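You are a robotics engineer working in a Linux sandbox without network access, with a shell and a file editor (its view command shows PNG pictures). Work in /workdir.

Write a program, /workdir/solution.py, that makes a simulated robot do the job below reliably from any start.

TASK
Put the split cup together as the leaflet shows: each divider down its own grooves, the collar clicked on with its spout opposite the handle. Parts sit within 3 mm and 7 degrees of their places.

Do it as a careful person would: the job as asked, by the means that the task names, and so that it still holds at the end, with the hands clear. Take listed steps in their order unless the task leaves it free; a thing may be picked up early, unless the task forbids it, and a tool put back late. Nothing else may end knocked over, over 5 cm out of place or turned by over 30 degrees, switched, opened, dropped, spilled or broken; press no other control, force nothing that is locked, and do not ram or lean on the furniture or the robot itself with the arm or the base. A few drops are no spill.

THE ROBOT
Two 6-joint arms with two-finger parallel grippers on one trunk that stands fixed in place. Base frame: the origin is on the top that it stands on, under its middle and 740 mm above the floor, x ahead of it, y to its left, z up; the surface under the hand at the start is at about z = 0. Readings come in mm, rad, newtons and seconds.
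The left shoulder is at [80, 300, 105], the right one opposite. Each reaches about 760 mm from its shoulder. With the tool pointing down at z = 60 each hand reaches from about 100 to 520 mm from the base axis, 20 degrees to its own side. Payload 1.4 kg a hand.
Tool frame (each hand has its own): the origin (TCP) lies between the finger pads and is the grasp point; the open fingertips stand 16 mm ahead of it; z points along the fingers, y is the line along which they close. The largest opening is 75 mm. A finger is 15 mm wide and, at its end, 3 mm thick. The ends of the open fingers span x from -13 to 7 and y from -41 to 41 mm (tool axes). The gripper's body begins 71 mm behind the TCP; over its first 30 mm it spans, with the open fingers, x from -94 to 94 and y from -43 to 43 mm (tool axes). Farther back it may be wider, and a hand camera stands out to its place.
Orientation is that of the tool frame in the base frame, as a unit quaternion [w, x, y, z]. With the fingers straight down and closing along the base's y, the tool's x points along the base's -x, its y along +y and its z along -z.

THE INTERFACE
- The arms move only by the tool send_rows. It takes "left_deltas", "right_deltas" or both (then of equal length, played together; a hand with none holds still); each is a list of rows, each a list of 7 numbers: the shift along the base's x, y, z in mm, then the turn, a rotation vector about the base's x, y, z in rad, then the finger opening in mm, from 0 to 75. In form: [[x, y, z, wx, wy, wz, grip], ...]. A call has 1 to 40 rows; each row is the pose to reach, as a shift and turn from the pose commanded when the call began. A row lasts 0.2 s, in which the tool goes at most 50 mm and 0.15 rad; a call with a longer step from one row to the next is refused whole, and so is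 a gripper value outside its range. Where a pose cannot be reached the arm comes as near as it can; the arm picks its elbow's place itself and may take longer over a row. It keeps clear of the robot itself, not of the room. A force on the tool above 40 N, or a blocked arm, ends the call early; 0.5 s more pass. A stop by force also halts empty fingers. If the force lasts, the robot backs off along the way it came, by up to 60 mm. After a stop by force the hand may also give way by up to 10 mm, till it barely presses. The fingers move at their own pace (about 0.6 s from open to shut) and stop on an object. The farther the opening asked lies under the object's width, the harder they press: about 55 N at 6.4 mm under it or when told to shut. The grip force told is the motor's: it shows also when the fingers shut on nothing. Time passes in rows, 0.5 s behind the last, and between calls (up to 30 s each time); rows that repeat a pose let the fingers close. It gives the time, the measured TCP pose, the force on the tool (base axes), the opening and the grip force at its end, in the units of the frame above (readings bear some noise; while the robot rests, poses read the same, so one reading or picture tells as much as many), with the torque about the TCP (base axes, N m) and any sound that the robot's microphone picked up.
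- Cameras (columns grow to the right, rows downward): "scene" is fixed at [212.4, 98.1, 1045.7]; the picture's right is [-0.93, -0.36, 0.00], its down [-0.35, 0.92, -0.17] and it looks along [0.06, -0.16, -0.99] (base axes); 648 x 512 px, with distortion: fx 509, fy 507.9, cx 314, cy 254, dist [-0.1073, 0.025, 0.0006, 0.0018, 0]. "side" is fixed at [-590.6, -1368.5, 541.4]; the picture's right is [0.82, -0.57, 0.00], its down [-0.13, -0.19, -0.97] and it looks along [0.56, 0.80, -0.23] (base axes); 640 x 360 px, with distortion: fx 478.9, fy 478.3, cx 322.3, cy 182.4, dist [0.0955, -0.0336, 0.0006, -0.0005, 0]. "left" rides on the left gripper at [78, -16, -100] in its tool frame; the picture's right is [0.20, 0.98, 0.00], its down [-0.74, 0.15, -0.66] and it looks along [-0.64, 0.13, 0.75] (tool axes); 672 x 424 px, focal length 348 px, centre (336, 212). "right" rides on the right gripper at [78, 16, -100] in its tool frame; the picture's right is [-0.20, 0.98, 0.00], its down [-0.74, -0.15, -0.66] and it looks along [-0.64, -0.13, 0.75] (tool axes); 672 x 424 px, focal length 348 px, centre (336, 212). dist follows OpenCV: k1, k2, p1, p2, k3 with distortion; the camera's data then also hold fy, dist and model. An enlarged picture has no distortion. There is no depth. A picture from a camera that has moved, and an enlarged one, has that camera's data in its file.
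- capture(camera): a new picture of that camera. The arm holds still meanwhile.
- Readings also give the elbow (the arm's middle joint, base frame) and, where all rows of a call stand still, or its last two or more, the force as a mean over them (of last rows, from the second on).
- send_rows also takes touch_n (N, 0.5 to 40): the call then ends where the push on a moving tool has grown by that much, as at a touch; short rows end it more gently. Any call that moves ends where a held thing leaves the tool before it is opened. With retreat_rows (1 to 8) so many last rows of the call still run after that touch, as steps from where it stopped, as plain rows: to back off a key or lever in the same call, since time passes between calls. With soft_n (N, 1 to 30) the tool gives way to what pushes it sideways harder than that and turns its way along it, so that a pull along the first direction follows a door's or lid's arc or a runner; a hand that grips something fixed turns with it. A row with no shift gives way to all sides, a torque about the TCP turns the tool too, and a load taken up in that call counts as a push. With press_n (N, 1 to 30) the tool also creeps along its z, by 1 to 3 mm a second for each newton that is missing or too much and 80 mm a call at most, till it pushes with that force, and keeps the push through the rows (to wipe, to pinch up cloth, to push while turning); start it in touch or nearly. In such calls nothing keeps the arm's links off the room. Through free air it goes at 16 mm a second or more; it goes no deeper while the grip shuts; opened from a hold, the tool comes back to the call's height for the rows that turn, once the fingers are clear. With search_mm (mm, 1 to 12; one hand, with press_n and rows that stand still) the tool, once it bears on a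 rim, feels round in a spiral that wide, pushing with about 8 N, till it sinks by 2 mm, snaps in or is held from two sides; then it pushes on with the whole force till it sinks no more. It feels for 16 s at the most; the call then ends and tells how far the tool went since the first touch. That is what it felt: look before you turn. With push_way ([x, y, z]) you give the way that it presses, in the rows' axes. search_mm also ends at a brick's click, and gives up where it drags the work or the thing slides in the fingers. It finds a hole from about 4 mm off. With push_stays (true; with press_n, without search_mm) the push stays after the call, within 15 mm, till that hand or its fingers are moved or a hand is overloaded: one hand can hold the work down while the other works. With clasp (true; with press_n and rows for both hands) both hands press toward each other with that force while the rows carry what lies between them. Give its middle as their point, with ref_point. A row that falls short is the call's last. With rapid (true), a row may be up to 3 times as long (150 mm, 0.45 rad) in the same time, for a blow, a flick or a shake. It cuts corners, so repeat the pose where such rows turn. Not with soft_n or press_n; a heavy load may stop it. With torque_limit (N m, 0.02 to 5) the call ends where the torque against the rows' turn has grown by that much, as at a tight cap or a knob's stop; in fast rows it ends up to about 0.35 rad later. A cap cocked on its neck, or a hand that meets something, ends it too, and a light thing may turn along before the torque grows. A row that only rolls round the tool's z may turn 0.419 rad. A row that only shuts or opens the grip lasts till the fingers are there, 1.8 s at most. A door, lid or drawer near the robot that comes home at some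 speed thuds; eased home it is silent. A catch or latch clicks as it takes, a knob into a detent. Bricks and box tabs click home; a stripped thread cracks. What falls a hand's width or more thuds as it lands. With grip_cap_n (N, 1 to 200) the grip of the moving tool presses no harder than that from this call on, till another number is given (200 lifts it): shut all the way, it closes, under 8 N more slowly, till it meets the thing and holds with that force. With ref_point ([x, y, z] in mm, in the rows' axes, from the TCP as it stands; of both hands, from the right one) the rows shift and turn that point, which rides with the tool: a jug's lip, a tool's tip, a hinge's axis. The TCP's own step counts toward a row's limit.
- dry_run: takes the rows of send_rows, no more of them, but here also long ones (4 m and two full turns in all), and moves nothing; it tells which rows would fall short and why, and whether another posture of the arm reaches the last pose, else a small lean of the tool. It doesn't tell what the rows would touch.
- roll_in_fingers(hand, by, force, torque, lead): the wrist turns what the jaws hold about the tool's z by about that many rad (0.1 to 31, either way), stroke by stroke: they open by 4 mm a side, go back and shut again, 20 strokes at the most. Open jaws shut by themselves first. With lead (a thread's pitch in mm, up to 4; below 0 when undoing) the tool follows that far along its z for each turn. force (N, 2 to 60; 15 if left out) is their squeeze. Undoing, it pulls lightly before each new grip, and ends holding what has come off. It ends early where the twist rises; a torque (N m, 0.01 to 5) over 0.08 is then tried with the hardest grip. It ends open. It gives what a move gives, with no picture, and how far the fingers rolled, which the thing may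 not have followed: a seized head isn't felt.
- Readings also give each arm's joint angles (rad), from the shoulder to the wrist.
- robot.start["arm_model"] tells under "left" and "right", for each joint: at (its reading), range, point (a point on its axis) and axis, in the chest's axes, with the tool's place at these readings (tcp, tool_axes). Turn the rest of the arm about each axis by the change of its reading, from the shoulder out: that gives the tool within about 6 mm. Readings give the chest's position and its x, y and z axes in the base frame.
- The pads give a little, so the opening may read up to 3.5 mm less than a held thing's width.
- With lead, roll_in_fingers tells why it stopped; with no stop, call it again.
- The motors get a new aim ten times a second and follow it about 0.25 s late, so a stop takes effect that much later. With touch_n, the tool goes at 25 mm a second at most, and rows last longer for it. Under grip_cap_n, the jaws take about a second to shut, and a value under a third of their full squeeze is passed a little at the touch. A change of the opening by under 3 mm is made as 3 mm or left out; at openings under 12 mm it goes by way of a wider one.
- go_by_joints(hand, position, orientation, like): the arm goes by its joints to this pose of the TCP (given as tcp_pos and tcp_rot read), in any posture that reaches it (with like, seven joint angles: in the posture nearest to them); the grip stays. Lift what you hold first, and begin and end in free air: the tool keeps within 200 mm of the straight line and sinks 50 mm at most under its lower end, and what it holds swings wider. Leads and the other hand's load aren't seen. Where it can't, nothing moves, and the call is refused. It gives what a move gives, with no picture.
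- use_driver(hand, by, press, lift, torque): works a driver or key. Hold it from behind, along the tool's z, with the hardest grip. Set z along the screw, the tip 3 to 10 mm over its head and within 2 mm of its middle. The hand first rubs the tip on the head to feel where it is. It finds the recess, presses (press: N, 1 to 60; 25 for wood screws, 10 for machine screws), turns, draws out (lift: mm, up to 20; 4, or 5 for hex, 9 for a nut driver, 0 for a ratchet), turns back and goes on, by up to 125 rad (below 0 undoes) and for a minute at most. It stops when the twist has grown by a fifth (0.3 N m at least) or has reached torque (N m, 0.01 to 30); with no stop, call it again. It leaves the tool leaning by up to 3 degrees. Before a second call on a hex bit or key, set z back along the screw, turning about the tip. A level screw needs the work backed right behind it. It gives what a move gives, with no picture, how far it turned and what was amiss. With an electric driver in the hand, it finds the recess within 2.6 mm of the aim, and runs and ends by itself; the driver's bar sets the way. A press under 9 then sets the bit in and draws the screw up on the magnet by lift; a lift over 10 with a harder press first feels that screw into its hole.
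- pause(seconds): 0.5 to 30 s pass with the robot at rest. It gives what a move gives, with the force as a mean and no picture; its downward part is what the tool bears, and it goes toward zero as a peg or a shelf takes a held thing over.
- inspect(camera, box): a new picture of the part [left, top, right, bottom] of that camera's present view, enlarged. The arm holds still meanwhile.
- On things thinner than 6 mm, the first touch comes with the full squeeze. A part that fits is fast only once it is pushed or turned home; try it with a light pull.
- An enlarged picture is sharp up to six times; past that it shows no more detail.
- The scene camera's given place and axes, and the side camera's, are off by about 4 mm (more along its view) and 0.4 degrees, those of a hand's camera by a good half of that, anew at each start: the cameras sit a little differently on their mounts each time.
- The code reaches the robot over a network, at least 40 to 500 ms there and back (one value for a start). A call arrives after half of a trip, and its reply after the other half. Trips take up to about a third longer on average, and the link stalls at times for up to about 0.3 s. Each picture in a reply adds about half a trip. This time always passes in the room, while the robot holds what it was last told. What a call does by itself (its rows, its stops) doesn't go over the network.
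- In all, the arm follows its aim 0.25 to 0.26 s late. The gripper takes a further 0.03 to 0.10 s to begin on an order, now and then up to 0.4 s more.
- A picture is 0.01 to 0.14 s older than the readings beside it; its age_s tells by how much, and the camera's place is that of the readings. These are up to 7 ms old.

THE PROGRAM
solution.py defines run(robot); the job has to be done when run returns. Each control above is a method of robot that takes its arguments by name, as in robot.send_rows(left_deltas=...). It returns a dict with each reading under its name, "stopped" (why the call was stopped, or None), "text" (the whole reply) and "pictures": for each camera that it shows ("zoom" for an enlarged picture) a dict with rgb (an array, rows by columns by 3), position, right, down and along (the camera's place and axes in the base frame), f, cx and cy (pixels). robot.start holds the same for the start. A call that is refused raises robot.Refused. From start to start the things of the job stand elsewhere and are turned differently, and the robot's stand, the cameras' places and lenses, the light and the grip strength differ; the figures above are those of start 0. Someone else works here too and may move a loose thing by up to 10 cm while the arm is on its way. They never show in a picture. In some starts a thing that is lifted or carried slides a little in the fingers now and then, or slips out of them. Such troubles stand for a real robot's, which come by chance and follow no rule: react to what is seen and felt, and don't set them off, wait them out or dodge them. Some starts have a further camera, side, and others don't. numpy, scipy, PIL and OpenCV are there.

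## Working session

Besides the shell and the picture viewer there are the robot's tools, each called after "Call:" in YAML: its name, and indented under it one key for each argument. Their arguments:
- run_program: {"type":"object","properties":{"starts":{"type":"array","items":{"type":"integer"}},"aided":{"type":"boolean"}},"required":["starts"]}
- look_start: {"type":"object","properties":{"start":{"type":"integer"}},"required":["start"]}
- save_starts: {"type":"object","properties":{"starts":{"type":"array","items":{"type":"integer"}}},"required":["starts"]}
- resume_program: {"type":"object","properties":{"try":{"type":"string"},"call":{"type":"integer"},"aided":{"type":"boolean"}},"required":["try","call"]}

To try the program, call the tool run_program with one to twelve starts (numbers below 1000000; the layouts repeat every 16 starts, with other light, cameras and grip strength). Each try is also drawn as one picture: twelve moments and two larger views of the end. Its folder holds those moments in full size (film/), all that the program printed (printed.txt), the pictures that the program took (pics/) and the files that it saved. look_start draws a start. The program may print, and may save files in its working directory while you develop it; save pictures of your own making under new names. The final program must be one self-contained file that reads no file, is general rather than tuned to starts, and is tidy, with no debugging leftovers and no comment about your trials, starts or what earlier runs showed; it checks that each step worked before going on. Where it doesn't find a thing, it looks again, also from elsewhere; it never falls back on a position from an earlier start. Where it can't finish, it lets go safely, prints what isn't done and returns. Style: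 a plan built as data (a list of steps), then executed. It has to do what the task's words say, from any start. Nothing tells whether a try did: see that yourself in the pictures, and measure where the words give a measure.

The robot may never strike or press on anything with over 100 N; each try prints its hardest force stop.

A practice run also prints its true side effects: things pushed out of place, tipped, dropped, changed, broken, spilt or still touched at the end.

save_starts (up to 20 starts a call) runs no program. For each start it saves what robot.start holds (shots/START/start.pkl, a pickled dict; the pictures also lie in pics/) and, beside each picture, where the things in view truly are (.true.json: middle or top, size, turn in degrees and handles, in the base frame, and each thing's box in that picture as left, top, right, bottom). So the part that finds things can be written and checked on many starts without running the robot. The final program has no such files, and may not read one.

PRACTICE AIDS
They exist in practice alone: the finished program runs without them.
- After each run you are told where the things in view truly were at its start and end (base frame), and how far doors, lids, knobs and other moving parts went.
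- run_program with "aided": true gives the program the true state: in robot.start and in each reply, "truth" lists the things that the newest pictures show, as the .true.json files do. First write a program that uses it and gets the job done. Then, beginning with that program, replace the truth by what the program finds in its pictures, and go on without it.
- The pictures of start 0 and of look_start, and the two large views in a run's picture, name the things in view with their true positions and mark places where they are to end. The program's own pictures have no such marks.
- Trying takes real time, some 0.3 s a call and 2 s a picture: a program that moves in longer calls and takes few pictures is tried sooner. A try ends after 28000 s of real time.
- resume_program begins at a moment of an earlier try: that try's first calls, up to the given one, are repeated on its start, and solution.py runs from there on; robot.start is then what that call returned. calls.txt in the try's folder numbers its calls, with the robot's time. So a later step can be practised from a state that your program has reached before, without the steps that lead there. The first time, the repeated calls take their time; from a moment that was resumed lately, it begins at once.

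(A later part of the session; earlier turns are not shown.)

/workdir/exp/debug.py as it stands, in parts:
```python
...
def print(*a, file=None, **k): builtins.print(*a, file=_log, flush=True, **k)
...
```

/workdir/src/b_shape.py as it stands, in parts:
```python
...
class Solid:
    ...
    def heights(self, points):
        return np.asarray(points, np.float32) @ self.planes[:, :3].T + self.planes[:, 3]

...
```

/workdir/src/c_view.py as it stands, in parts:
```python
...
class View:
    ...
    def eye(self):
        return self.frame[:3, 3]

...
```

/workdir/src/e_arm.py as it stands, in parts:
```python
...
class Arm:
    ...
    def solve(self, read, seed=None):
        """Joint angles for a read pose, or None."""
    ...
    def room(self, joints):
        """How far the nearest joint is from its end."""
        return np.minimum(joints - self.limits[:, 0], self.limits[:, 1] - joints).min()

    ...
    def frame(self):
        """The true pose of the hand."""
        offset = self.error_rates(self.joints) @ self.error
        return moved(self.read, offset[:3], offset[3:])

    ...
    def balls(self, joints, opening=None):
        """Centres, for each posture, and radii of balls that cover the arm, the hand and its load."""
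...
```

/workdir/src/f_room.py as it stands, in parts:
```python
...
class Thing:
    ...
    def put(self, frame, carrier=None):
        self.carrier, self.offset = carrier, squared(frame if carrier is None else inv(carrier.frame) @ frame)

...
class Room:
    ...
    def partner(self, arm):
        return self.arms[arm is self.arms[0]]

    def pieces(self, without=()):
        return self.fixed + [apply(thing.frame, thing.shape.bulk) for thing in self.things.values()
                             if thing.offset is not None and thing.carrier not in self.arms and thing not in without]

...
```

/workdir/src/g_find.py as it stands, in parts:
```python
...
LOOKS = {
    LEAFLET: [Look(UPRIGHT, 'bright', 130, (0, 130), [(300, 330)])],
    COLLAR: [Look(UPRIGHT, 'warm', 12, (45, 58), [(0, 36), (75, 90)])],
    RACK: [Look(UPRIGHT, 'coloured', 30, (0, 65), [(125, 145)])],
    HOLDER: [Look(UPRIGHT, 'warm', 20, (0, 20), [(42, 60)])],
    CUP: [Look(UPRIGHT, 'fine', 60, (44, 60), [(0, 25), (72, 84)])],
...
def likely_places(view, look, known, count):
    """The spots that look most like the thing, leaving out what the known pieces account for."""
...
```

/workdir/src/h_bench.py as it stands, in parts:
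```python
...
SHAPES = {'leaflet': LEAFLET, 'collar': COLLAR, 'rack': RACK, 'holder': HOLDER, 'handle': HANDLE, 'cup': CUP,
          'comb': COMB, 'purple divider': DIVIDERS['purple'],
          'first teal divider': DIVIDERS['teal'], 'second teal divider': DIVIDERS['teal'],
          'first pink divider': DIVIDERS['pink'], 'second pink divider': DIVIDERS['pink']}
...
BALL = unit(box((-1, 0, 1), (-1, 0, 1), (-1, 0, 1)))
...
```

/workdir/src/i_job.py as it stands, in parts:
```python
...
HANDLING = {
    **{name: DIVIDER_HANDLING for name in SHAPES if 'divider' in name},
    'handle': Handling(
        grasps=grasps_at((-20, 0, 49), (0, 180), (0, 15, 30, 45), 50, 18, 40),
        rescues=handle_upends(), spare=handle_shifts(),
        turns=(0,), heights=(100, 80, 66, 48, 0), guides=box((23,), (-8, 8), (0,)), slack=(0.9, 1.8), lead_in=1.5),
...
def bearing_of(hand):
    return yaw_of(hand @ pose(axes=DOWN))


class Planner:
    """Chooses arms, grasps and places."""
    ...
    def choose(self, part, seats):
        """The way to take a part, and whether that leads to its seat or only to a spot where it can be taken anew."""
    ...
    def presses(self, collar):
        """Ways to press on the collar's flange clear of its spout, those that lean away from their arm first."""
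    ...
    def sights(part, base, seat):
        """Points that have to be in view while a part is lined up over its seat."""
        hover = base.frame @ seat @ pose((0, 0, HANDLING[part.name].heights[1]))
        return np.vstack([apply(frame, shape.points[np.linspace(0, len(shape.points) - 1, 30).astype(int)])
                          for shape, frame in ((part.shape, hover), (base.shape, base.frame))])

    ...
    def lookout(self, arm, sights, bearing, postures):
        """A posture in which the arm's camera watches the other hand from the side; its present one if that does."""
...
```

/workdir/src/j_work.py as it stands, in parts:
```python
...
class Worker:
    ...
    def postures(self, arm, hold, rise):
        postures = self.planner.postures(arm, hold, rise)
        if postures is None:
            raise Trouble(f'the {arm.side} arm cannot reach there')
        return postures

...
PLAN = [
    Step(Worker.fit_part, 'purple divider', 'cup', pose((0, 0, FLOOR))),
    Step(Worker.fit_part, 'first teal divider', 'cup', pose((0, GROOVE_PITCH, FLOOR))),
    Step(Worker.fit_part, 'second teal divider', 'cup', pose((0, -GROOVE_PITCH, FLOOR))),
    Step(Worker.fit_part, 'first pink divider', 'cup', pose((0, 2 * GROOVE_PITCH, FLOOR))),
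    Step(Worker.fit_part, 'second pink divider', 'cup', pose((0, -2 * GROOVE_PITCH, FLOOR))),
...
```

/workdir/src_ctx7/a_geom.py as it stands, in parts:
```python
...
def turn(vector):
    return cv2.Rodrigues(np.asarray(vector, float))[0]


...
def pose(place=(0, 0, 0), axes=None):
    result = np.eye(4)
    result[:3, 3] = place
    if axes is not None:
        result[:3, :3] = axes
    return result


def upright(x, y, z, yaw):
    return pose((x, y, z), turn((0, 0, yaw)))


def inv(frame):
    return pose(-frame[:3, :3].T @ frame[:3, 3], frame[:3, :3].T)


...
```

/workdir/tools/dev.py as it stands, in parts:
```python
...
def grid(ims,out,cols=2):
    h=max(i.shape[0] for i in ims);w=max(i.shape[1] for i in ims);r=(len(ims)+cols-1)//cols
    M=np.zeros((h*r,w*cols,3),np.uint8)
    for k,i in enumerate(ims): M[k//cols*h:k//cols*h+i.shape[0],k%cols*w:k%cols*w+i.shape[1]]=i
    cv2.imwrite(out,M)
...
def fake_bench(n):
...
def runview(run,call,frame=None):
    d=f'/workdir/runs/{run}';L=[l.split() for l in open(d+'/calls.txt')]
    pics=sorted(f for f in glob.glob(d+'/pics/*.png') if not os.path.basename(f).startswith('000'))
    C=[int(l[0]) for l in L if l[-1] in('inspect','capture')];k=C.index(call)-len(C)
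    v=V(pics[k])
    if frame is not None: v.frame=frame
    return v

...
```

View /workdir/runs/033_start113/film.png

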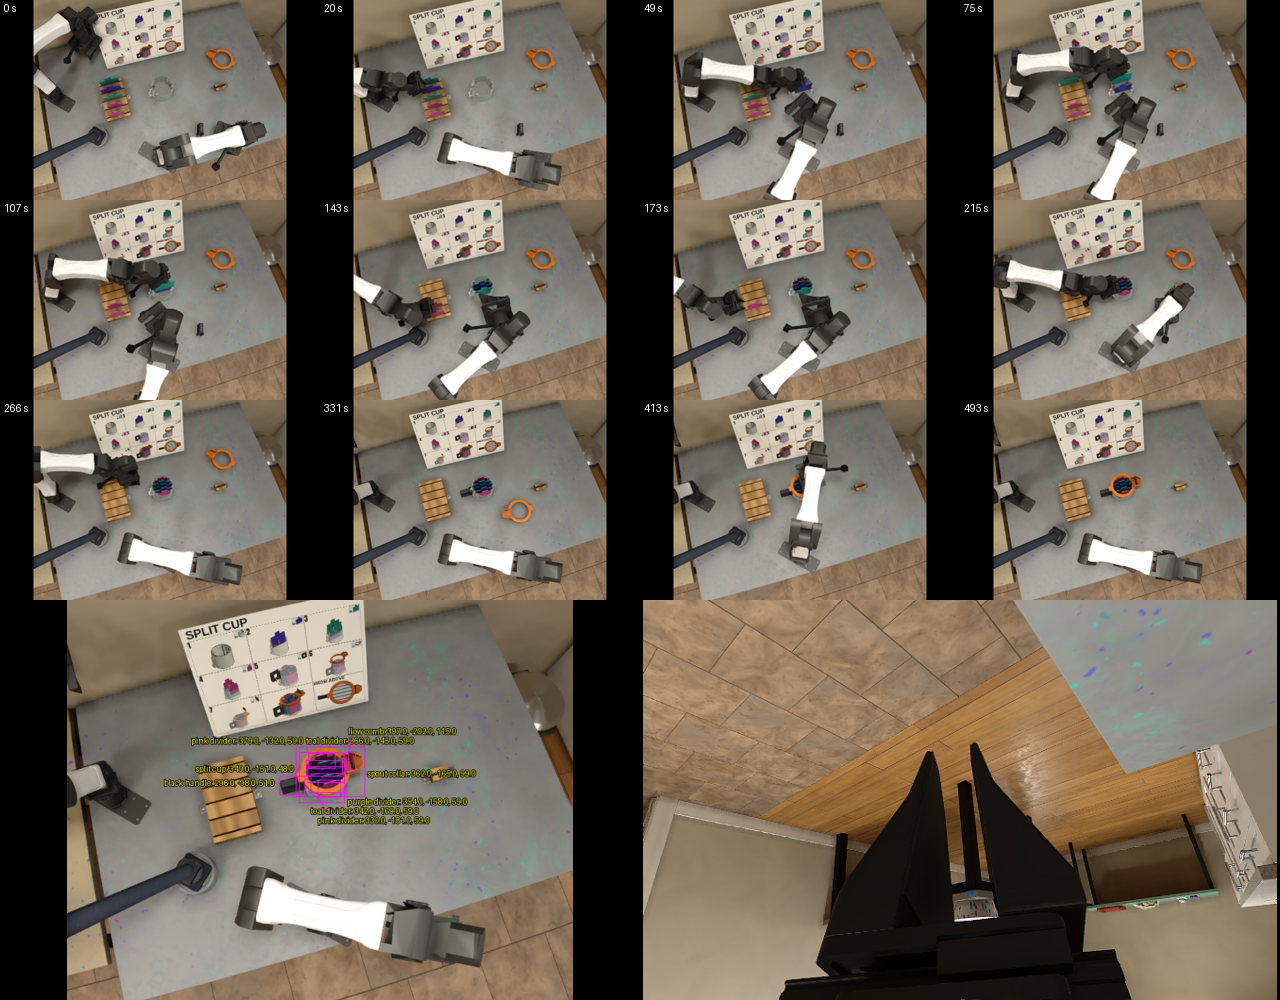

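```bash
cd /workdir && cat tools/plan_test.py; echo ----; cat tools/plan_test2.py; python3 - <<'EOF'
import numpy as np
A=dict(cup=(338,-60),rack=(357,180),comb=(278,-350)); B=dict(cup=(352.7,-157.7),rack=(195.6,25.6),comb=(515,-404))
R=np.array([[1,-1],[1,1]])/2**.5
for k in A: print(k, np.array(B[k])-R@A[k], np.linalg.solve(np.eye(2)-R,np.array(B[k])-R@A[k]))
EOF
```

```text
exec(open('/workdir/tools/dev.py').read())
import sys
for n in map(int,sys.argv[1:]):
    b=fake_bench(n);w=Planner(b.room);print('start',n)
    for st in PLAN:
        part,base=b.things[st.part],b.things[st.base];t0=time.time()
        if st.action is Worker.click_on:
            if n<2: print('   press',[f'{x.arm.side[0]}{x.leeway:.0f} p{np.degrees(np.arccos(-x.grasp.frame[2,2])):.0f} {x.grasp.frame[:2,3].round()}' for x in w.presses(part)],f'{time.time()-t0:.1f}s')
            continue
        seats=[base.frame@st.seat@upright(0,0,0,np.radians(a)) for a in HANDLING[part.name].turns]
        o=''
        try:
            for k in range(3):
                (lee,arm,G,tg),fin=w.choose(part,seats);g=G.frame;o+=f' [{lee:.0f}] w{G.width}'
                o+=f" {arm.side} p{np.degrees(np.arccos(-g[2,2])):.0f} b{np.degrees(yaw_of(g@pose(axes=DOWN))):.0f} "+('' if fin else f"{tg[:2,3].round()} {np.degrees(yaw_of(tg)):.0f} ;")
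                part.put(tg,base if fin else None)
                if fin: break
            H=HANDLING[part.name];ob=b.room.partner(arm)
            S=w.sights(part,base,inv(base.frame)@tg);po=w.postures(arm,tg@g,H.heights[0]);q=w.lookout(ob,S,bearing_of(tg@g),po)
            if q is not None: c=ob.tools(q)[0]@ob.mount;sg=S.mean(0)-c[:3,3];o+=f" eye {c[:3,3].round()} d{np.linalg.norm(sg):.0f} az{np.degrees(wrap(np.arctan2(sg[1],sg[0])-bearing_of(tg@g))):.0f} m{w.merits(ob,q[None],S,bearing_of(tg@g),po)[0]:.0f} {'stay' if q is ob.joints else ''}";ob.joints=q
        except Trouble as e: o+=str(e);part.put(seats[0],base)
        if n<2 or 'divider' not in st.part and (st.part!='comb' or n==6): print('  ',st.part,o,f'{time.time()-t0:.1f}s')
----
exec(open('/workdir/tools/dev.py').read())
import sys
for n in map(int,sys.argv[1:]):
    b=fake_bench(n);w=Planner(b.room);base=b.things['cup'];o=f'{n}:'
    for s_ in PLAN[:5]: b.things[s_.part].put(base.frame@s_.seat,base)
    for st in PLAN[5:7]:
        part=b.things[st.part];t0=time.time();seats=[base.frame@st.seat];o+=f' | {st.part} {part.frame[:2,3].round()}'
        try:
            for k in range(3):
                (lee,arm,G,tg),fin=w.choose(part,seats);o+=f" [{lee:.0f}] w{G.width} {arm.side[0]}{G.name[1:]} "+('' if fin else f"{tg[:2,3].round()} {np.degrees(yaw_of(tg)):.0f};")
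                part.put(tg,base if fin else None)
                if fin: break
        except Trouble as e: o+=str(e);part.put(seats[0],base)
        o+=f'{time.time()-t0:.0f}s'
    print(o,flush=True)
cup [  71.27150109 -354.27568517] [463.28433252 -91.10553032]
rack [  70.44209973 -354.1163415 ] [462.67728702 -92.02703448]
comb [  70.93694141 -353.08831175] [461.68376618 -90.91569286]
```

```bash
cd /workdir && cat > tools/plan_test3.py <<'EOF'
exec(open('/workdir/tools/dev.py').read())
import sys
# whole layouts turned about the pivot that takes family A to family B, and shifted
for n,ang,dx,dy in eval(sys.argv[1]):
    b=fake_bench(n);w=Planner(b.room);M=pose((463+dx,-91+dy,0),turn((0,0,np.radians(ang))))@pose((-463,91,0))
    for t in b.things.values():
        if t.carrier is None: t.put(M@t.frame)
    o=f"{n} {ang} {dx} {dy} cup {b.things['cup'].frame[:2,3].round()} rack {b.things['rack'].frame[:2,3].round()} comb {b.things['comb'].frame[:2,3].round()}:"
    for st in PLAN:
        part,base=b.things[st.part],b.things[st.base]
        if st.action is Worker.click_on: o+=f' press{len(w.presses(part))}';continue
        seats=[base.frame@st.seat@upright(0,0,0,np.radians(a)) for a in HANDLING[part.name].turns];o+=' |'
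        try:
            for k in range(3):
                (lee,arm,G,tg),fin=w.choose(part,seats);o+=f' {arm.side[0]}{lee:.0f}';part.put(tg,base if fin else None)
                if fin: break
            H=HANDLING[part.name];ob=b.room.partner(arm);po=w.postures(arm,tg@G.frame,H.heights[0])
            q=w.lookout(ob,w.sights(part,base,inv(base.frame)@tg),bearing_of(tg@H.grasps[0].frame@inv(G.frame)@G.frame),po)
            if q is None: o+='(no eye)'
        except Trouble as e: o+=f' NO {part.name[-10:]} {part.frame[:2,3].round()}';part.put(seats[0],base)
    print(o,flush=True)
EOF
(timeout 560 python3 tools/plan_test3.py "[(0,-45,0,0),(4,-25,0,0),(5,15,0,0),(3,30,0,0),(4,60,0,0),(5,90,0,0)]" > /tmp/a.txt 2>&1 &
timeout 560 python3 tools/plan_test3.py "[(0,0,40,0),(4,0,-40,0),(5,0,0,50),(3,0,0,-50),(6,0,40,0),(11,0,0,50),(1,0,0,-40)]" > /tmp/b.txt 2>&1; wait); cat /tmp/a.txt /tmp/b.txt
```

```text
0 -45 0 0 cup [397.  20.] rack [580. 176.] comb [ 149. -143.]: | NO le divider [609. 146.] | NO al divider [580. 176.] | NO al divider [639. 116.] | NO nk divider [520. 235.] | NO nk divider [550. 205.] | NO handle [ 364. -140.] | r11 press6 | l11
4 -25 0 0 cup [363. -10.] rack [481. 199.] comb [ 186. -248.]: | r5 | r2 | NO al divider [558. 164.] | r11 | r5 | NO handle [299. -98.] | r11 press6 | l11
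5 15 0 0 cup [334. -93.] rack [290. 143.] comb [ 351. -389.]: | l11 | l11 | l11 | l11 | l11 | r11 l11 | r11 press6 | r11
3 30 0 0 cup [ 339. -126.] rack [236.  91.] comb [ 432. -408.]: | l11 | l11 | l11 | l11 | l11 | r11 l11 | r9 press5 | r11
4 60 0 0 cup [ 373. -184.] rack [175. -47.] comb [ 595. -381.]: | l9 | NO al divider [175. -47.] | l11 | NO nk divider [ 133. -120.] | NO nk divider [154. -84.] | r7 l11 | NO collar [ 704. -229.] press4 | r11
5 90 0 0 cup [ 432. -216.] rack [ 192. -197.] comb [ 722. -276.]: | r11 | NO al divider [ 192. -197.] | r11 | NO nk divider [ 192. -281.] | NO nk divider [ 192. -239.] | r5 r11 | r11 r11 press2 | NO comb [ 722. -276.]
0 0 40 0 cup [378. -60.] rack [397. 180.] comb [ 318. -350.]: | l11 | l11 | l11 | l11 | l11 | r11 l11 | r11 press6 | r11
4 0 -40 0 cup [298. -60.] rack [317. 180.] comb [ 238. -350.]: | l11 | l11 | l11 | l11 | l11 | r11 l11 | r11 press7 | r11
5 0 0 50 cup [338. -10.] rack [357. 230.] comb [ 278. -300.]: | l11 | l11 | l7 | r11 | l11 | r11 l11 | r11 l11 press6 | r11
3 0 0 -50 cup [ 338. -110.] rack [357. 130.] comb [ 278. -400.]: | l11 | l11 | l11 | l11 | l11 | r11 l11 | r11 press6 | r11
6 0 40 0 cup [ 392. -157.] rack [236.  26.] comb [ 555. -404.]: | l11 | l11 | l11 | l11 | l11 | r11 l11 | r11 r11 press4 | r11
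11 0 0 50 cup [ 352. -107.] rack [196.  76.] comb [ 515. -354.]: | l11 | l11 | l11 | l11 | l11 | r11 l11 | r11 r11 press5 | r11
1 0 0 -40 cup [ 352. -197.] rack [196. -14.] comb [ 515. -444.]: | l10 | l11 | l11 | NO nk divider [136. -74.] | r10 | r11 l11 | r10 r11 press4 | r11
```

Call:
run_program:
  starts: [116,117,118,119,120,121,122,123,124,136,152,168]

```text
start 116: the program ran to its end; ended at 493 s after 280 calls; force stops 0; side effects: none; picture: runs/034_start116/film.png
truly, at the start (base frame, mm): purple divider middle [399.0, 180.0, 62.0], turned -90.0 degrees; teal divider middle [357.0, 180.0, 62.0], turned -90.0 degrees; teal divider middle [441.0, 180.0, 62.0], turned -90.0 degrees; pink divider middle [273.0, 180.0, 62.0], turned -90.0 degrees; pink divider middle [315.0, 180.0, 62.0], turned -90.0 degrees; black handle middle [317.0, -167.0, 32.0], turned -66.0 degrees; flow comb middle [278.0, -350.0, 24.0], turned 0.0 degrees; spout collar middle [453.0, -368.0, 14.0], turned 177.0 degrees; split cup middle [338.0, -52.0, 48.0], turned -90.0 degrees; cup leaflet middle [593.0, 32.0, 133.0], turned -92.0 degrees
truly, at the end (base frame, mm): purple divider middle [339.0, -59.0, 59.0], turned -90.0 degrees; teal divider middle [357.0, -58.0, 59.0], turned -90.0 degrees; teal divider middle [323.0, -58.0, 59.0], turned -90.0 degrees; pink divider middle [373.0, -58.0, 59.0], turned -90.0 degrees; pink divider middle [306.0, -57.0, 59.0], turned -90.0 degrees; black handle middle [340.0, 24.0, 51.0], turned -90.0 degrees; flow comb middle [339.0, -121.0, 115.0], turned 90.0 degrees; spout collar middle [339.0, -70.0, 99.0], turned -90.0 degrees

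start 117: the program ran to its end; ended at 572 s after 280 calls; force stops 0; side effects: none; picture: runs/034_start117/film.png
truly, at the start (base frame, mm): purple divider middle [399.0, 180.0, 62.0], turned -90.0 degrees; teal divider middle [357.0, 180.0, 62.0], turned -90.0 degrees; teal divider middle [441.0, 180.0, 62.0], turned -90.0 degrees; pink divider middle [273.0, 180.0, 62.0], turned -90.0 degrees; pink divider middle [315.0, 180.0, 62.0], turned -90.0 degrees; black handle middle [278.0, -160.0, 32.0], turned 37.0 degrees; flow comb middle [278.0, -350.0, 24.0], turned 0.0 degrees; spout collar middle [388.0, -265.0, 14.0], turned 88.0 degrees; split cup middle [338.0, -52.0, 48.0], turned -90.0 degrees; cup leaflet middle [611.0, -27.0, 133.0], turned -91.0 degrees
truly, at the end (base frame, mm): purple divider middle [338.0, -58.0, 59.0], turned -90.0 degrees; teal divider middle [321.0, -59.0, 59.0], turned -90.0 degrees; teal divider middle [355.0, -60.0, 59.0], turned -90.0 degrees; pink divider middle [304.0, -58.0, 59.0], turned -90.0 degrees; pink divider middle [372.0, -58.0, 59.0], turned -90.0 degrees; black handle middle [339.0, 23.0, 51.0], turned -90.0 degrees; flow comb middle [337.0, -121.0, 115.0], turned 89.0 degrees; spout collar middle [338.0, -70.0, 99.0], turned -91.0 degrees

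start 118: the program ran to its end; ended at 487 s after 305 calls; force stops 0; side effects: none; picture: runs/034_start118/film.png
truly, at the start (base frame, mm): purple divider middle [225.0, 56.0, 62.0], turned -45.0 degrees; teal divider middle [196.0, 26.0, 62.0], turned -45.0 degrees; teal divider middle [255.0, 85.0, 62.0], turned -45.0 degrees; pink divider middle [136.0, -34.0, 62.0], turned -45.0 degrees; pink divider middle [166.0, -4.0, 62.0], turned -45.0 degrees; black handle middle [525.0, -185.0, 32.0], turned 60.0 degrees; flow comb middle [515.0, -404.0, 24.0], turned 45.0 degrees; spout collar middle [223.0, -429.0, 14.0], turned 131.0 degrees; split cup middle [347.0, -152.0, 48.0], turned -45.0 degrees; cup leaflet middle [558.0, 60.0, 133.0], turned -46.0 degrees
truly, at the end (base frame, mm): purple divider middle [352.0, -156.0, 59.0], turned -46.0 degrees; teal divider middle [341.0, -168.0, 59.0], turned -46.0 degrees; teal divider middle [364.0, -144.0, 59.0], turned -46.0 degrees; pink divider middle [328.0, -180.0, 59.0], turned -46.0 degrees; pink divider middle [377.0, -133.0, 59.0], turned -46.0 degrees; black handle middle [295.0, -97.0, 51.0], turned -46.0 degrees; flow comb middle [396.0, -200.0, 115.0], turned 134.0 degrees; spout collar middle [360.0, -164.0, 99.0], turned -45.0 degrees; split cup middle [347.0, -150.0, 48.0], turned -46.0 degrees

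start 119: the program ran to its end; ended at 571 s after 372 calls; force stops 0; side effects: none; picture: runs/034_start119/film.png
truly, at the start (base frame, mm): purple divider middle [399.0, 180.0, 62.0], turned -90.0 degrees; teal divider middle [357.0, 180.0, 62.0], turned -90.0 degrees; teal divider middle [441.0, 180.0, 62.0], turned -90.0 degrees; pink divider middle [273.0, 180.0, 62.0], turned -90.0 degrees; pink divider middle [315.0, 180.0, 62.0], turned -90.0 degrees; black handle middle [303.0, -215.0, 32.0], turned -45.0 degrees; flow comb middle [278.0, -350.0, 24.0], turned 0.0 degrees; spout collar middle [506.0, -368.0, 14.0], turned -71.0 degrees; split cup middle [338.0, -52.0, 48.0], turned -90.0 degrees; cup leaflet middle [611.0, 30.0, 133.0], turned -83.0 degrees
truly, at the end (base frame, mm): purple divider middle [344.0, -61.0, 59.0], turned -89.0 degrees; teal divider middle [360.0, -62.0, 59.0], turned -89.0 degrees; teal divider middle [327.0, -64.0, 59.0], turned -89.0 degrees; pink divider middle [378.0, -62.0, 59.0], turned -89.0 degrees; pink divider middle [309.0, -64.0, 59.0], turned 91.0 degrees; black handle middle [342.0, 20.0, 51.0], turned -89.0 degrees; flow comb middle [345.0, -125.0, 115.0], turned 91.0 degrees; spout collar middle [344.0, -73.0, 99.0], turned -89.0 degrees

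start 120: the program ran to its end; ended at 421 s after 272 calls; force stops 0; side effects: none; picture: runs/034_start120/film.png
truly, at the start (base frame, mm): purple divider middle [399.0, 180.0, 62.0], turned -90.0 degrees; teal divider middle [357.0, 180.0, 62.0], turned -90.0 degrees; teal divider middle [441.0, 180.0, 62.0], turned -90.0 degrees; pink divider middle [273.0, 180.0, 62.0], turned -90.0 degrees; pink divider middle [315.0, 180.0, 62.0], turned -90.0 degrees; black handle middle [199.0, -410.0, 32.0], turned 164.0 degrees; flow comb middle [278.0, -350.0, 24.0], turned 0.0 degrees; spout collar middle [468.0, -314.0, 14.0], turned 49.0 degrees; split cup middle [338.0, -52.0, 48.0], turned -90.0 degrees; cup leaflet middle [617.0, 16.0, 133.0], turned -86.0 degrees
truly, at the end (base frame, mm): purple divider middle [339.0, -58.0, 59.0], turned -90.0 degrees; teal divider middle [356.0, -59.0, 59.0], turned -90.0 degrees; teal divider middle [322.0, -59.0, 59.0], turned -90.0 degrees; pink divider middle [373.0, -58.0, 59.0], turned -90.0 degrees; pink divider middle [305.0, -58.0, 59.0], turned -90.0 degrees; black handle middle [339.0, 24.0, 51.0], turned -90.0 degrees; flow comb middle [338.0, -120.0, 115.0], turned 90.0 degrees; spout collar middle [339.0, -70.0, 99.0], turned -90.0 degrees

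start 121: the program ran to its end; ended at 476 s after 295 calls; force stops 0; side effects: none; picture: runs/034_start121/film.png
truly, at the start (base frame, mm): purple divider middle [399.0, 180.0, 62.0], turned -90.0 degrees; teal divider middle [357.0, 180.0, 62.0], turned -90.0 degrees; teal divider middle [441.0, 180.0, 62.0], turned -90.0 degrees; pink divider middle [273.0, 180.0, 62.0], turned -90.0 degrees; pink divider middle [315.0, 180.0, 62.0], turned -90.0 degrees; black handle middle [204.0, -393.0, 32.0], turned -63.0 degrees; flow comb middle [278.0, -350.0, 24.0], turned 0.0 degrees; spout collar middle [419.0, -225.0, 14.0], turned 81.0 degrees; split cup middle [338.0, -52.0, 48.0], turned -90.0 degrees; cup leaflet middle [635.0, 31.0, 133.0], turned -90.0 degrees
truly, at the end (base frame, mm): purple divider middle [341.0, -58.0, 59.0], turned -91.0 degrees; teal divider middle [324.0, -58.0, 59.0], turned -91.0 degrees; teal divider middle [358.0, -58.0, 59.0], turned -91.0 degrees; pink divider middle [307.0, -57.0, 59.0], turned -90.0 degrees; pink divider middle [375.0, -58.0, 59.0], turned -91.0 degrees; black handle middle [342.0, 24.0, 51.0], turned -91.0 degrees; flow comb middle [341.0, -120.0, 115.0], turned -90.0 degrees; spout collar middle [341.0, -70.0, 99.0], turned -90.0 degrees

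start 122: the program ran to its end; ended at 484 s after 302 calls; force stops 0; side effects: none; picture: runs/034_start122/film.png
truly, at the start (base frame, mm): purple divider middle [399.0, 180.0, 62.0], turned -90.0 degrees; teal divider middle [357.0, 180.0, 62.0], turned -90.0 degrees; teal divider middle [441.0, 180.0, 62.0], turned -90.0 degrees; pink divider middle [273.0, 180.0, 62.0], turned -90.0 degrees; pink divider middle [315.0, 180.0, 62.0], turned -90.0 degrees; black handle middle [486.0, 24.0, 32.0], turned -79.0 degrees; flow comb middle [278.0, -350.0, 24.0], turned 0.0 degrees; spout collar middle [533.0, -358.0, 14.0], turned -162.0 degrees; split cup middle [338.0, -52.0, 48.0], turned -90.0 degrees; cup leaflet middle [630.0, -27.0, 133.0], turned -92.0 degrees
truly, at the end (base frame, mm): purple divider middle [340.0, -59.0, 59.0], turned -90.0 degrees; teal divider middle [322.0, -60.0, 59.0], turned -90.0 degrees; teal divider middle [356.0, -60.0, 59.0], turned -90.0 degrees; pink divider middle [305.0, -59.0, 59.0], turned -90.0 degrees; pink divider middle [373.0, -58.0, 59.0], turned -89.0 degrees; black handle middle [339.0, 23.0, 51.0], turned -90.0 degrees; flow comb middle [340.0, -121.0, 115.0], turned -90.0 degrees; spout collar middle [339.0, -70.0, 99.0], turned -90.0 degrees

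start 123: the program ran to its end; ended at 410 s after 271 calls; force stops 0; side effects: none; picture: runs/034_start123/film.png
truly, at the start (base frame, mm): purple divider middle [225.0, 56.0, 62.0], turned -45.0 degrees; teal divider middle [196.0, 26.0, 62.0], turned -45.0 degrees; teal divider middle [255.0, 85.0, 62.0], turned -45.0 degrees; pink divider middle [136.0, -34.0, 62.0], turned -45.0 degrees; pink divider middle [166.0, -4.0, 62.0], turned -45.0 degrees; black handle middle [225.0, -162.0, 32.0], turned 108.0 degrees; flow comb middle [515.0, -404.0, 24.0], turned 45.0 degrees; spout collar middle [552.0, -282.0, 14.0], turned -71.0 degrees; split cup middle [347.0, -152.0, 48.0], turned -45.0 degrees; cup leaflet middle [501.0, 60.0, 133.0], turned -46.0 degrees
truly, at the end (base frame, mm): purple divider middle [354.0, -157.0, 59.0], turned -46.0 degrees; teal divider middle [341.0, -169.0, 59.0], turned -46.0 degrees; teal divider middle [366.0, -144.0, 59.0], turned -46.0 degrees; pink divider middle [329.0, -180.0, 59.0], turned -46.0 degrees; pink divider middle [378.0, -133.0, 59.0], turned -46.0 degrees; black handle middle [296.0, -97.0, 51.0], turned -46.0 degrees; flow comb middle [397.0, -201.0, 115.0], turned 133.0 degrees; spout collar middle [361.0, -164.0, 99.0], turned -46.0 degrees; split cup middle [348.0, -151.0, 48.0], turned -46.0 degrees

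start 124: the program ran to its end; ended at 498 s after 325 calls; force stops 0; side effects: none; picture: runs/034_start124/film.png
truly, at the start (base frame, mm): purple divider middle [399.0, 180.0, 62.0], turned -90.0 degrees; teal divider middle [357.0, 180.0, 62.0], turned -90.0 degrees; teal divider middle [441.0, 180.0, 62.0], turned -90.0 degrees; pink divider middle [273.0, 180.0, 62.0], turned -90.0 degrees; pink divider middle [315.0, 180.0, 62.0], turned -90.0 degrees; black handle middle [346.0, -219.0, 32.0], turned -172.0 degrees; flow comb middle [278.0, -350.0, 24.0], turned 0.0 degrees; spout collar middle [435.0, -386.0, 14.0], turned 27.0 degrees; split cup middle [338.0, -52.0, 48.0], turned -90.0 degrees; cup leaflet middle [584.0, 20.0, 133.0], turned -92.0 degrees
truly, at the end (base frame, mm): purple divider middle [340.0, -62.0, 59.0], turned -91.0 degrees; teal divider middle [323.0, -61.0, 59.0], turned -91.0 degrees; teal divider middle [357.0, -62.0, 59.0], turned -91.0 degrees; pink divider middle [306.0, -60.0, 59.0], turned -91.0 degrees; pink divider middle [374.0, -61.0, 59.0], turned -91.0 degrees; black handle middle [341.0, 21.0, 51.0], turned -91.0 degrees; flow comb middle [338.0, -123.0, 115.0], turned 89.0 degrees; spout collar middle [340.0, -72.0, 99.0], turned -91.0 degrees

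start 136: the program ran to its end; ended at 536 s after 290 calls; force stops 0; side effects: none; picture: runs/034_start136/film.png
truly, at the start (base frame, mm): purple divider middle [399.0, 180.0, 62.0], turned -90.0 degrees; teal divider middle [357.0, 180.0, 62.0], turned -90.0 degrees; teal divider middle [441.0, 180.0, 62.0], turned -90.0 degrees; pink divider middle [273.0, 180.0, 62.0], turned -90.0 degrees; pink divider middle [315.0, 180.0, 62.0], turned -90.0 degrees; black handle middle [199.0, -410.0, 32.0], turned 164.0 degrees; flow comb middle [278.0, -350.0, 24.0], turned 0.0 degrees; spout collar middle [468.0, -314.0, 14.0], turned 49.0 degrees; split cup middle [338.0, -52.0, 48.0], turned -90.0 degrees; cup leaflet middle [617.0, 16.0, 133.0], turned -86.0 degrees
truly, at the end (base frame, mm): purple divider middle [341.0, -58.0, 59.0], turned -90.0 degrees; teal divider middle [358.0, -59.0, 59.0], turned -90.0 degrees; teal divider middle [324.0, -58.0, 59.0], turned -90.0 degrees; pink divider middle [375.0, -58.0, 59.0], turned -90.0 degrees; pink divider middle [307.0, -58.0, 59.0], turned -90.0 degrees; black handle middle [341.0, 24.0, 51.0], turned -90.0 degrees; flow comb middle [340.0, -120.0, 115.0], turned 89.0 degrees; spout collar middle [341.0, -70.0, 99.0], turned -91.0 degrees

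start 152: the program ran to its end; ended at 483 s after 269 calls; force stops 0; side effects: none; picture: runs/034_start152/film.png
truly, at the start (base frame, mm): purple divider middle [399.0, 180.0, 62.0], turned -90.0 degrees; teal divider middle [357.0, 180.0, 62.0], turned -90.0 degrees; teal divider middle [441.0, 180.0, 62.0], turned -90.0 degrees; pink divider middle [273.0, 180.0, 62.0], turned -90.0 degrees; pink divider middle [315.0, 180.0, 62.0], turned -90.0 degrees; black handle middle [199.0, -410.0, 32.0], turned 164.0 degrees; flow comb middle [278.0, -350.0, 24.0], turned 0.0 degrees; spout collar middle [468.0, -314.0, 14.0], turned 49.0 degrees; split cup middle [338.0, -52.0, 48.0], turned -90.0 degrees; cup leaflet middle [617.0, 16.0, 133.0], turned -86.0 degrees
truly, at the end (base frame, mm): purple divider middle [340.0, -58.0, 59.0], turned -90.0 degrees; teal divider middle [323.0, -58.0, 59.0], turned -90.0 degrees; teal divider middle [357.0, -60.0, 59.0], turned -90.0 degrees; pink divider middle [306.0, -58.0, 59.0], turned -90.0 degrees; pink divider middle [374.0, -58.0, 59.0], turned -90.0 degrees; black handle middle [341.0, 24.0, 51.0], turned -90.0 degrees; flow comb middle [338.0, -121.0, 115.0], turned -91.0 degrees; spout collar middle [340.0, -70.0, 99.0], turned -91.0 degrees

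start 168: the program ran to its end; ended at 438 s after 296 calls; force stops 0; side effects: none; picture: runs/034_start168/film.png
truly, at the start (base frame, mm): purple divider middle [399.0, 180.0, 62.0], turned -90.0 degrees; teal divider middle [357.0, 180.0, 62.0], turned -90.0 degrees; teal divider middle [441.0, 180.0, 62.0], turned -90.0 degrees; pink divider middle [273.0, 180.0, 62.0], turned -90.0 degrees; pink divider middle [315.0, 180.0, 62.0], turned -90.0 degrees; black handle middle [199.0, -410.0, 32.0], turned 164.0 degrees; flow comb middle [278.0, -350.0, 24.0], turned 0.0 degrees; spout collar middle [468.0, -314.0, 14.0], turned 49.0 degrees; split cup middle [338.0, -52.0, 48.0], turned -90.0 degrees; cup leaflet middle [617.0, 16.0, 133.0], turned -86.0 degrees
truly, at the end (base frame, mm): purple divider middle [339.0, -57.0, 59.0], turned -90.0 degrees; teal divider middle [322.0, -57.0, 59.0], turned -90.0 degrees; teal divider middle [356.0, -59.0, 59.0], turned -91.0 degrees; pink divider middle [305.0, -56.0, 59.0], turned -91.0 degrees; pink divider middle [373.0, -58.0, 59.0], turned -91.0 degrees; black handle middle [340.0, 25.0, 51.0], turned -90.0 degrees; flow comb middle [337.0, -120.0, 115.0], turned 88.0 degrees; spout collar middle [338.0, -69.0, 99.0], turned -92.0 degrees
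```

```bash
cd /workdir; python3 tools/health.py 034 | cut -c1-420; awk '/STEP 4/,/STEP 5/' runs/034_start119/log.txt | grep -v "^    #" | cut -c1-170 | head -70
```

```text
034_start116 gauges 3 3 3 4 4 5 3 5 low {} | [purple divider] rack hand off 20
034_start117 gauges 4 3 4 3 5 5 3 4 low {} | 
034_start118 gauges 4 4 3 4 3 8 4 3 low {} | 
034_start119 gauges 4 4 4 4 5 5 3 3 low {} | #19 find handle False last share 0 ; #35 find handle False last share 0 ; [second pink divider] #162 !! heard: thud / stopped in row 15 (right hand): the held thing left the tool; the co ; >the fingers are empty. ; [second pink divider] #198 !! stopped in row 5 (right hand): the force on the tool changed by as much as was ask ; >the collar is not where it was.
034_start120 gauges 4 5 3 3 3 6 3 3 low {} | 
034_start121 gauges 3 3 3 3 3 4 3 4 low {} | 
034_start122 gauges 3 3 3 4 3 5 3 6 low {} | >the collar is not where it was. ; SEATED comb False [ 0.4  0.5 -0.6] 0.51
034_start123 gauges 3 3 4 3 3 6 3 3 low {} | 
034_start124 gauges 3 5 3 3 4 6 3 6 low {} | SEATED comb False [ 0.2  0.4 -0.9] 0.51
034_start136 gauges 3 3 3 3 3 5 4 3 low {'collar': 0.16} | [purple divider] cup hand off 24 ; >the collar is not where it was.
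034_start152 gauges 3 4 3 4 3 4 3 3 low {} | [purple divider] cup hand off 16 ; [handle] handle hand off 17
034_start168 gauges 3 4 4 4 3 6 4 3 low {} | [purple divider] cup hand off 21 ; [handle] handle hand off 21
#150 ===== STEP 4 fit_part second pink divider
#150 t=455 CHOOSE second pink divider: right lee 10 w 3 pitch 45 bearing 180 final True to [316.6 -65.1   5.4] y-88.7 t[ 0. -0.]
  #152 travel left -> [205.7 415.7 204.4] off [-0.5  2.  -0.5] 
  #154 travel right -> [320.4 136.7 148.6] off [-0.9  1.  -1.1] 
  #155 right sees rack share 0.88 hand off [-1.9 -2.6 -0.3] [-1.4 -0.8 -0.2]
   #162 !! heard: thud / stopped in row 15 (right hand): the held thing left the tool; the commanded pose is now the measured one
  #162 travel right -> [ 175.  -496.5  271.8] off [-63.   14.5 -61.6] the fingers are empty
Trying again: the fingers are empty.
  #162 travel left -> [205.7 415.7 204.4] off [-0.5  2.  -0.5] 
  #164 travel right -> [ 112.9 -478.7  211.4] off [-1.  -0.6  0.5] 
#165 find leaflet True last share 0.90 [619.2  27.7   0. ] y-83.3 t[-0. -0.]
#166 find collar True last share 0.80 [ 510.1 -360.5   -0. ] y-70.6 t[-0.  0.]
#184 find handle True last share 0.41 [ 310.5 -217.9   -0. ] y-45.2 t[-0. -0.]
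#185 find cup True last share 0.87 [351.3 -64.8  -0. ] y-88.7 t[-0. -0.]
#187 find second pink divider True last share 0.88 [ 102.5 -459.6    1.4] y145.8 t[32.2 47.4]
#187 ===== STEP 4 fit_part second pink divider
#190 t=546 CHOOSE second pink divider: right lee 11 w 30 pitch 60 bearing -90 final True to [317.3 -65.6   5.2] y91.3 t[-0. -0.]
  #192 travel right -> [ 182.9 -339.5   94.1] off [1.4 0.4 0.6] 
  #193 right sees second pink divider share 0.85 hand off [ 3.3 -3.3  2. ] [ 3.  -3.   1.1]
  #195 right sees second pink divider share 0.85 hand off [ 3.8  3.4 -2.7] [-1.3  1.2  0.4]
   #198 !! stopped in row 5 (right hand): the force on the tool changed by as much as was asked; the commanded pose now lies on the row's line, as far along as the tool g
  #202 travel left -> [241.2  82.4 193.8] off [-6.1  1.5 -1.8] 
  #203 left sees cup share 0.68 hand off [1.3 6.5 0.9] [-1.   0.1  0.3]
  #205 travel right -> [299.1 -65.  212. ] off [1.5 1.7 4.6] 
  #205 travel left -> [242.5  88.9 194.8] off [-6.1  1.5 -1.8] 
  held second pin x1 share 0.88 tool-in-part [  1.5  15.8 100.3] pitch 60.0 w 28.5 F [0.1 5.  3. ] REL [  3.7 -38.6 111.5] y177.7 t[-1.3  1.2] 
  held second pin x1 share 0.89 tool-in-part [-1.9 11.8 98.2] pitch 59.3 w 28.5 F [-2.   3.5  2.3] REL [  0.5 -36.7 105.2] y179.1 t[-0.9 -1. ] 
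  held second pin x1 share 0.89 tool-in-part [-1.8 12.1 98.4] pitch 59.2 w 28.5 F [-0.2  3.8  1.6] REL [  0.5 -34.3 100.5] y179.7 t[-0.1 -0.3] 
  held second pin x1 share 0.88 tool-in-part [-1.8 12.1 98.3] pitch 59.2 w 28.5 F [-0.1  3.1  1.2] REL [  0.8 -34.2  78.3] y179.9 t[-0.1  0.1] 
  SEATED second pink divider True [-0.2 -0.5  0.4] 0.86 
#221 ===== STEP 5 fit_part handle
```

```bash
cd /workdir && grep -n "find\|CHOOSE\|noway\|no clear" runs/034_start119/log.txt | cut -c1-170 | head -40; python3 - <<'EOF'
exec(open('/workdir/tools/dev.py').read())
run='034_start119'
L=[l.split() for l in open(f'runs/{run}/calls.txt')]
C=[int(l[0]) for l in L if l[-1] in('inspect','capture')]
print([(int(l[0]),l[-1][0]) for l in L if l[-1] in('inspect','capture')][:50])
ims=[cv2.resize(runview(run,c).rgb[:,:,::-1],(420,330)) for c in C[:12]]
for im,c in zip(ims,C): cv2.putText(im,str(c),(5,20),0,.7,(0,255,255),2)
grid(ims,'v/m.png',4)
EOF
```

```text
3:#3 find leaflet True last share 0.90 [619.2  27.7   0. ] y-83.3 t[-0. -0.]
4:#4 find collar True last share 0.80 [ 510.1 -360.5   -0. ] y-70.6 t[-0.  0.]
5:#5 find rack True last share 0.87 [366.5 177.3  -0. ] y-90.1 t[-0. -0.]
7:#7 find holder True last share 0.90 [ 285.5 -352.4   -0. ] y179.9 t[0. 0.]
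8:#19 find handle False last share 0.42 
9:#20 find cup True last share 0.82 [345.8 -62.7  -0. ] y-90.3 t[-0.  0.]
12:#35 find handle False last share 0.41 
15:#39 find handle True last share 0.74 [ 302.8 -200.2   -0. ] y-47.7 t[ 0. -0.]
17:#39 t=87 CHOOSE purple divider: left lee 11 w 3 pitch 45 bearing 0 final True to [345.8 -62.7   5.2] y-90.3 t[-0.  0.]
38:#69 t=197 CHOOSE first teal divider: left lee 11 w 3 pitch 45 bearing 0 final True to [363.5 -62.9   5.1] y-90.2 t[-0. -0.]
59:#97 t=284 CHOOSE second teal divider: left lee 9 w 3 pitch 45 bearing 0 final True to [332.2 -64.3   5.3] y-89.4 t[ 0. -0.]
78:#123 t=368 CHOOSE first pink divider: left lee 11 w 3 pitch 45 bearing 0 final True to [384.1 -63.5   5.3] y-88.7 t[ 0. -0.]
98:#150 t=455 CHOOSE second pink divider: right lee 10 w 3 pitch 45 bearing 180 final True to [316.6 -65.1   5.4] y-88.7 t[ 0. -0.]
107:#165 find leaflet True last share 0.90 [619.2  27.7   0. ] y-83.3 t[-0. -0.]
108:#166 find collar True last share 0.80 [ 510.1 -360.5   -0. ] y-70.6 t[-0.  0.]
109:#184 find handle True last share 0.41 [ 310.5 -217.9   -0. ] y-45.2 t[-0. -0.]
110:#185 find cup True last share 0.87 [351.3 -64.8  -0. ] y-88.7 t[-0. -0.]
111:#187 find second pink divider True last share 0.88 [ 102.5 -459.6    1.4] y145.8 t[32.2 47.4]
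113:#190 t=546 CHOOSE second pink divider: right lee 11 w 30 pitch 60 bearing -90 final True to [317.3 -65.6   5.2] y91.3 t[-0. -0.]
134:#221 t=655 CHOOSE handle: left lee 11 w 18 pitch 45 bearing 0 final True to [349.8  17.8  18.9] y-88.7 t[0. 0.]
158:#258 t=794 CHOOSE collar: right lee 11 w 46 pitch 36 bearing 0 final False to [179.7 -29.    0. ] y-10.0 t[0. 0.]
166:#284 find collar True last share 0.73 [181.2 -28.9  -0. ] y-9.8 t[-0.  0.]
167:#284 t=852 CHOOSE collar: left lee 11 w 46 pitch 36 bearing 0 final True to [352.1 -65.8  86.5] y-89.4 t[-0.  0.]
173:#290 find leaflet True last share 0.90 [619.2  27.7   0. ] y-83.3 t[-0. -0.]
174:#292 find collar True last share 0.74 [189.2  35.5  -0. ] y-10.5 t[-0.  0.]
175:#293 find cup True last share 0.87 [351.5 -65.5  -0. ] y-89.0 t[-0.  0.]
177:#293 t=878 CHOOSE collar: left lee 11 w 46 pitch 36 bearing 0 final True to [351.5 -65.5  86.2] y-89.0 t[-0.  0.]
207:#337 t=992 CHOOSE comb: right lee 11 w 5 pitch 12 bearing 90 final True to [ 353.3 -127.3   98.7] y-88.8 t[-0.  0.]
[(3, 'c'), (4, 'i'), (5, 'i'), (6, 'i'), (7, 'i'), (8, 'i'), (9, 'i'), (10, 'i'), (11, 'i'), (12, 'i'), (13, 'i'), (14, 'i'), (15, 'i'), (16, 'i'), (17, 'i'), (18, 'i'), (19, 'i'), (20, 'i'), (23, 'c'), (24, 'i'), (25, 'i'), (26, 'i'), (27, 'i'), (28, 'i'), (29, 'i'), (30, 'i'), (31, 'i'), (32, 'i'), (33, 'i'), (34, 'i'), (35, 'i'), (38, 'c'), (39, 'i'), (42, 'i'), (44, 'i'), (51, 'i'), (54, 'i'), (55, 'i'), (57, 'i'), (58, 'i'), (60, 'i'), (61, 'i'), (63, 'i'), (64, 'i'), (68, 'i'), (69, 'i'), (72, 'i'), (77, 'i'), (80, 'i'), (81, 'i')]
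```

View /workdir/v/m.png

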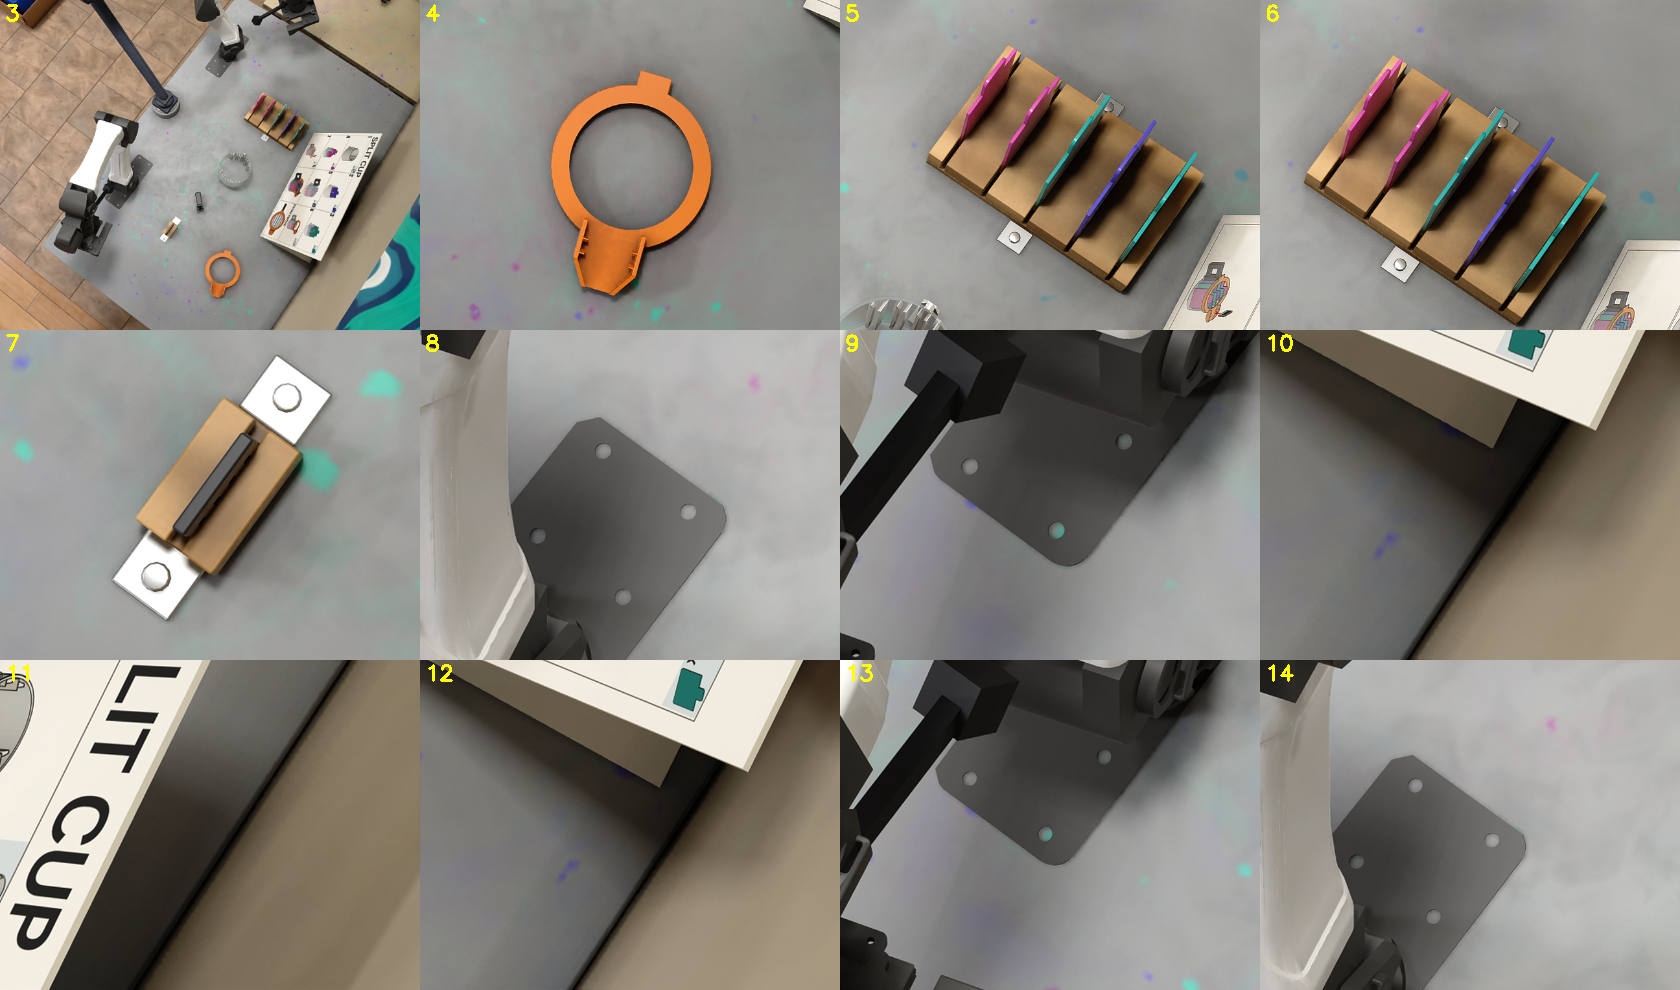

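```bash
cd /workdir && cat > tools/rank_test.py <<'EOF'
exec(open('/workdir/tools/dev.py').read())
import sys
exec(open(sys.argv[1]).read())
runs=sorted(os.path.basename(d) for d in glob.glob('/workdir/runs/03[0-9]_*'))
cache='/tmp/rank.pkl'; D=pickle.load(open(cache,'rb')) if os.path.exists(cache) else {}
for run in runs:
    if run in D: continue
    n=int(run.split('start')[1]); b=fake_bench(n); K={}
    for name,gone in (('handle',('cup',)),('cup',()),('collar',('cup','handle','rack','holder','comb')),('holder',('cup','handle','comb'))):
        wo=[b.things[k] for k in (name,*gone)]+([t for t in b.things.values() if 'divider' in t.name] if name=='collar' else [])
        known=b.room.pieces(wo)
        for a in b.arms:
            c,r=a.balls(a.joints); known+=[x+BALL*(y+8) for x,y in zip(c[0],r)]
        K[name]=(known,b.things[name].frame[:2,3])
    D[run]=K
pickle.dump(D,open(cache,'wb'))
for name in sys.argv[2:]:
    R=[]
    for run in runs:
        v=runview(run,3); known,xy=D[run][name]
        S=likely_places(v,LOOKS[SHAPES[name]][0],known,12); k=[i for i,s in enumerate(S) if np.linalg.norm(s[:2]-xy)<30]
        R.append(k[0] if k else 99)
    print(name,np.bincount(np.minimum(R,12)),[(r[4:],k) for r,k in zip(runs,R) if k>1],flush=True)
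EOF
echo > /tmp/none.py; timeout 570 python3 tools/rank_test.py /tmp/none.py handle cup collar holder
```

```text
handle [55  2  0  2  1] [('start81', 3), ('start97', 3), ('start119', 4)]
cup [60] []
collar [58  2] []
holder [58  1  0  0  0  0  0  0  0  0  0  0  1] [('start78', 99)]
```

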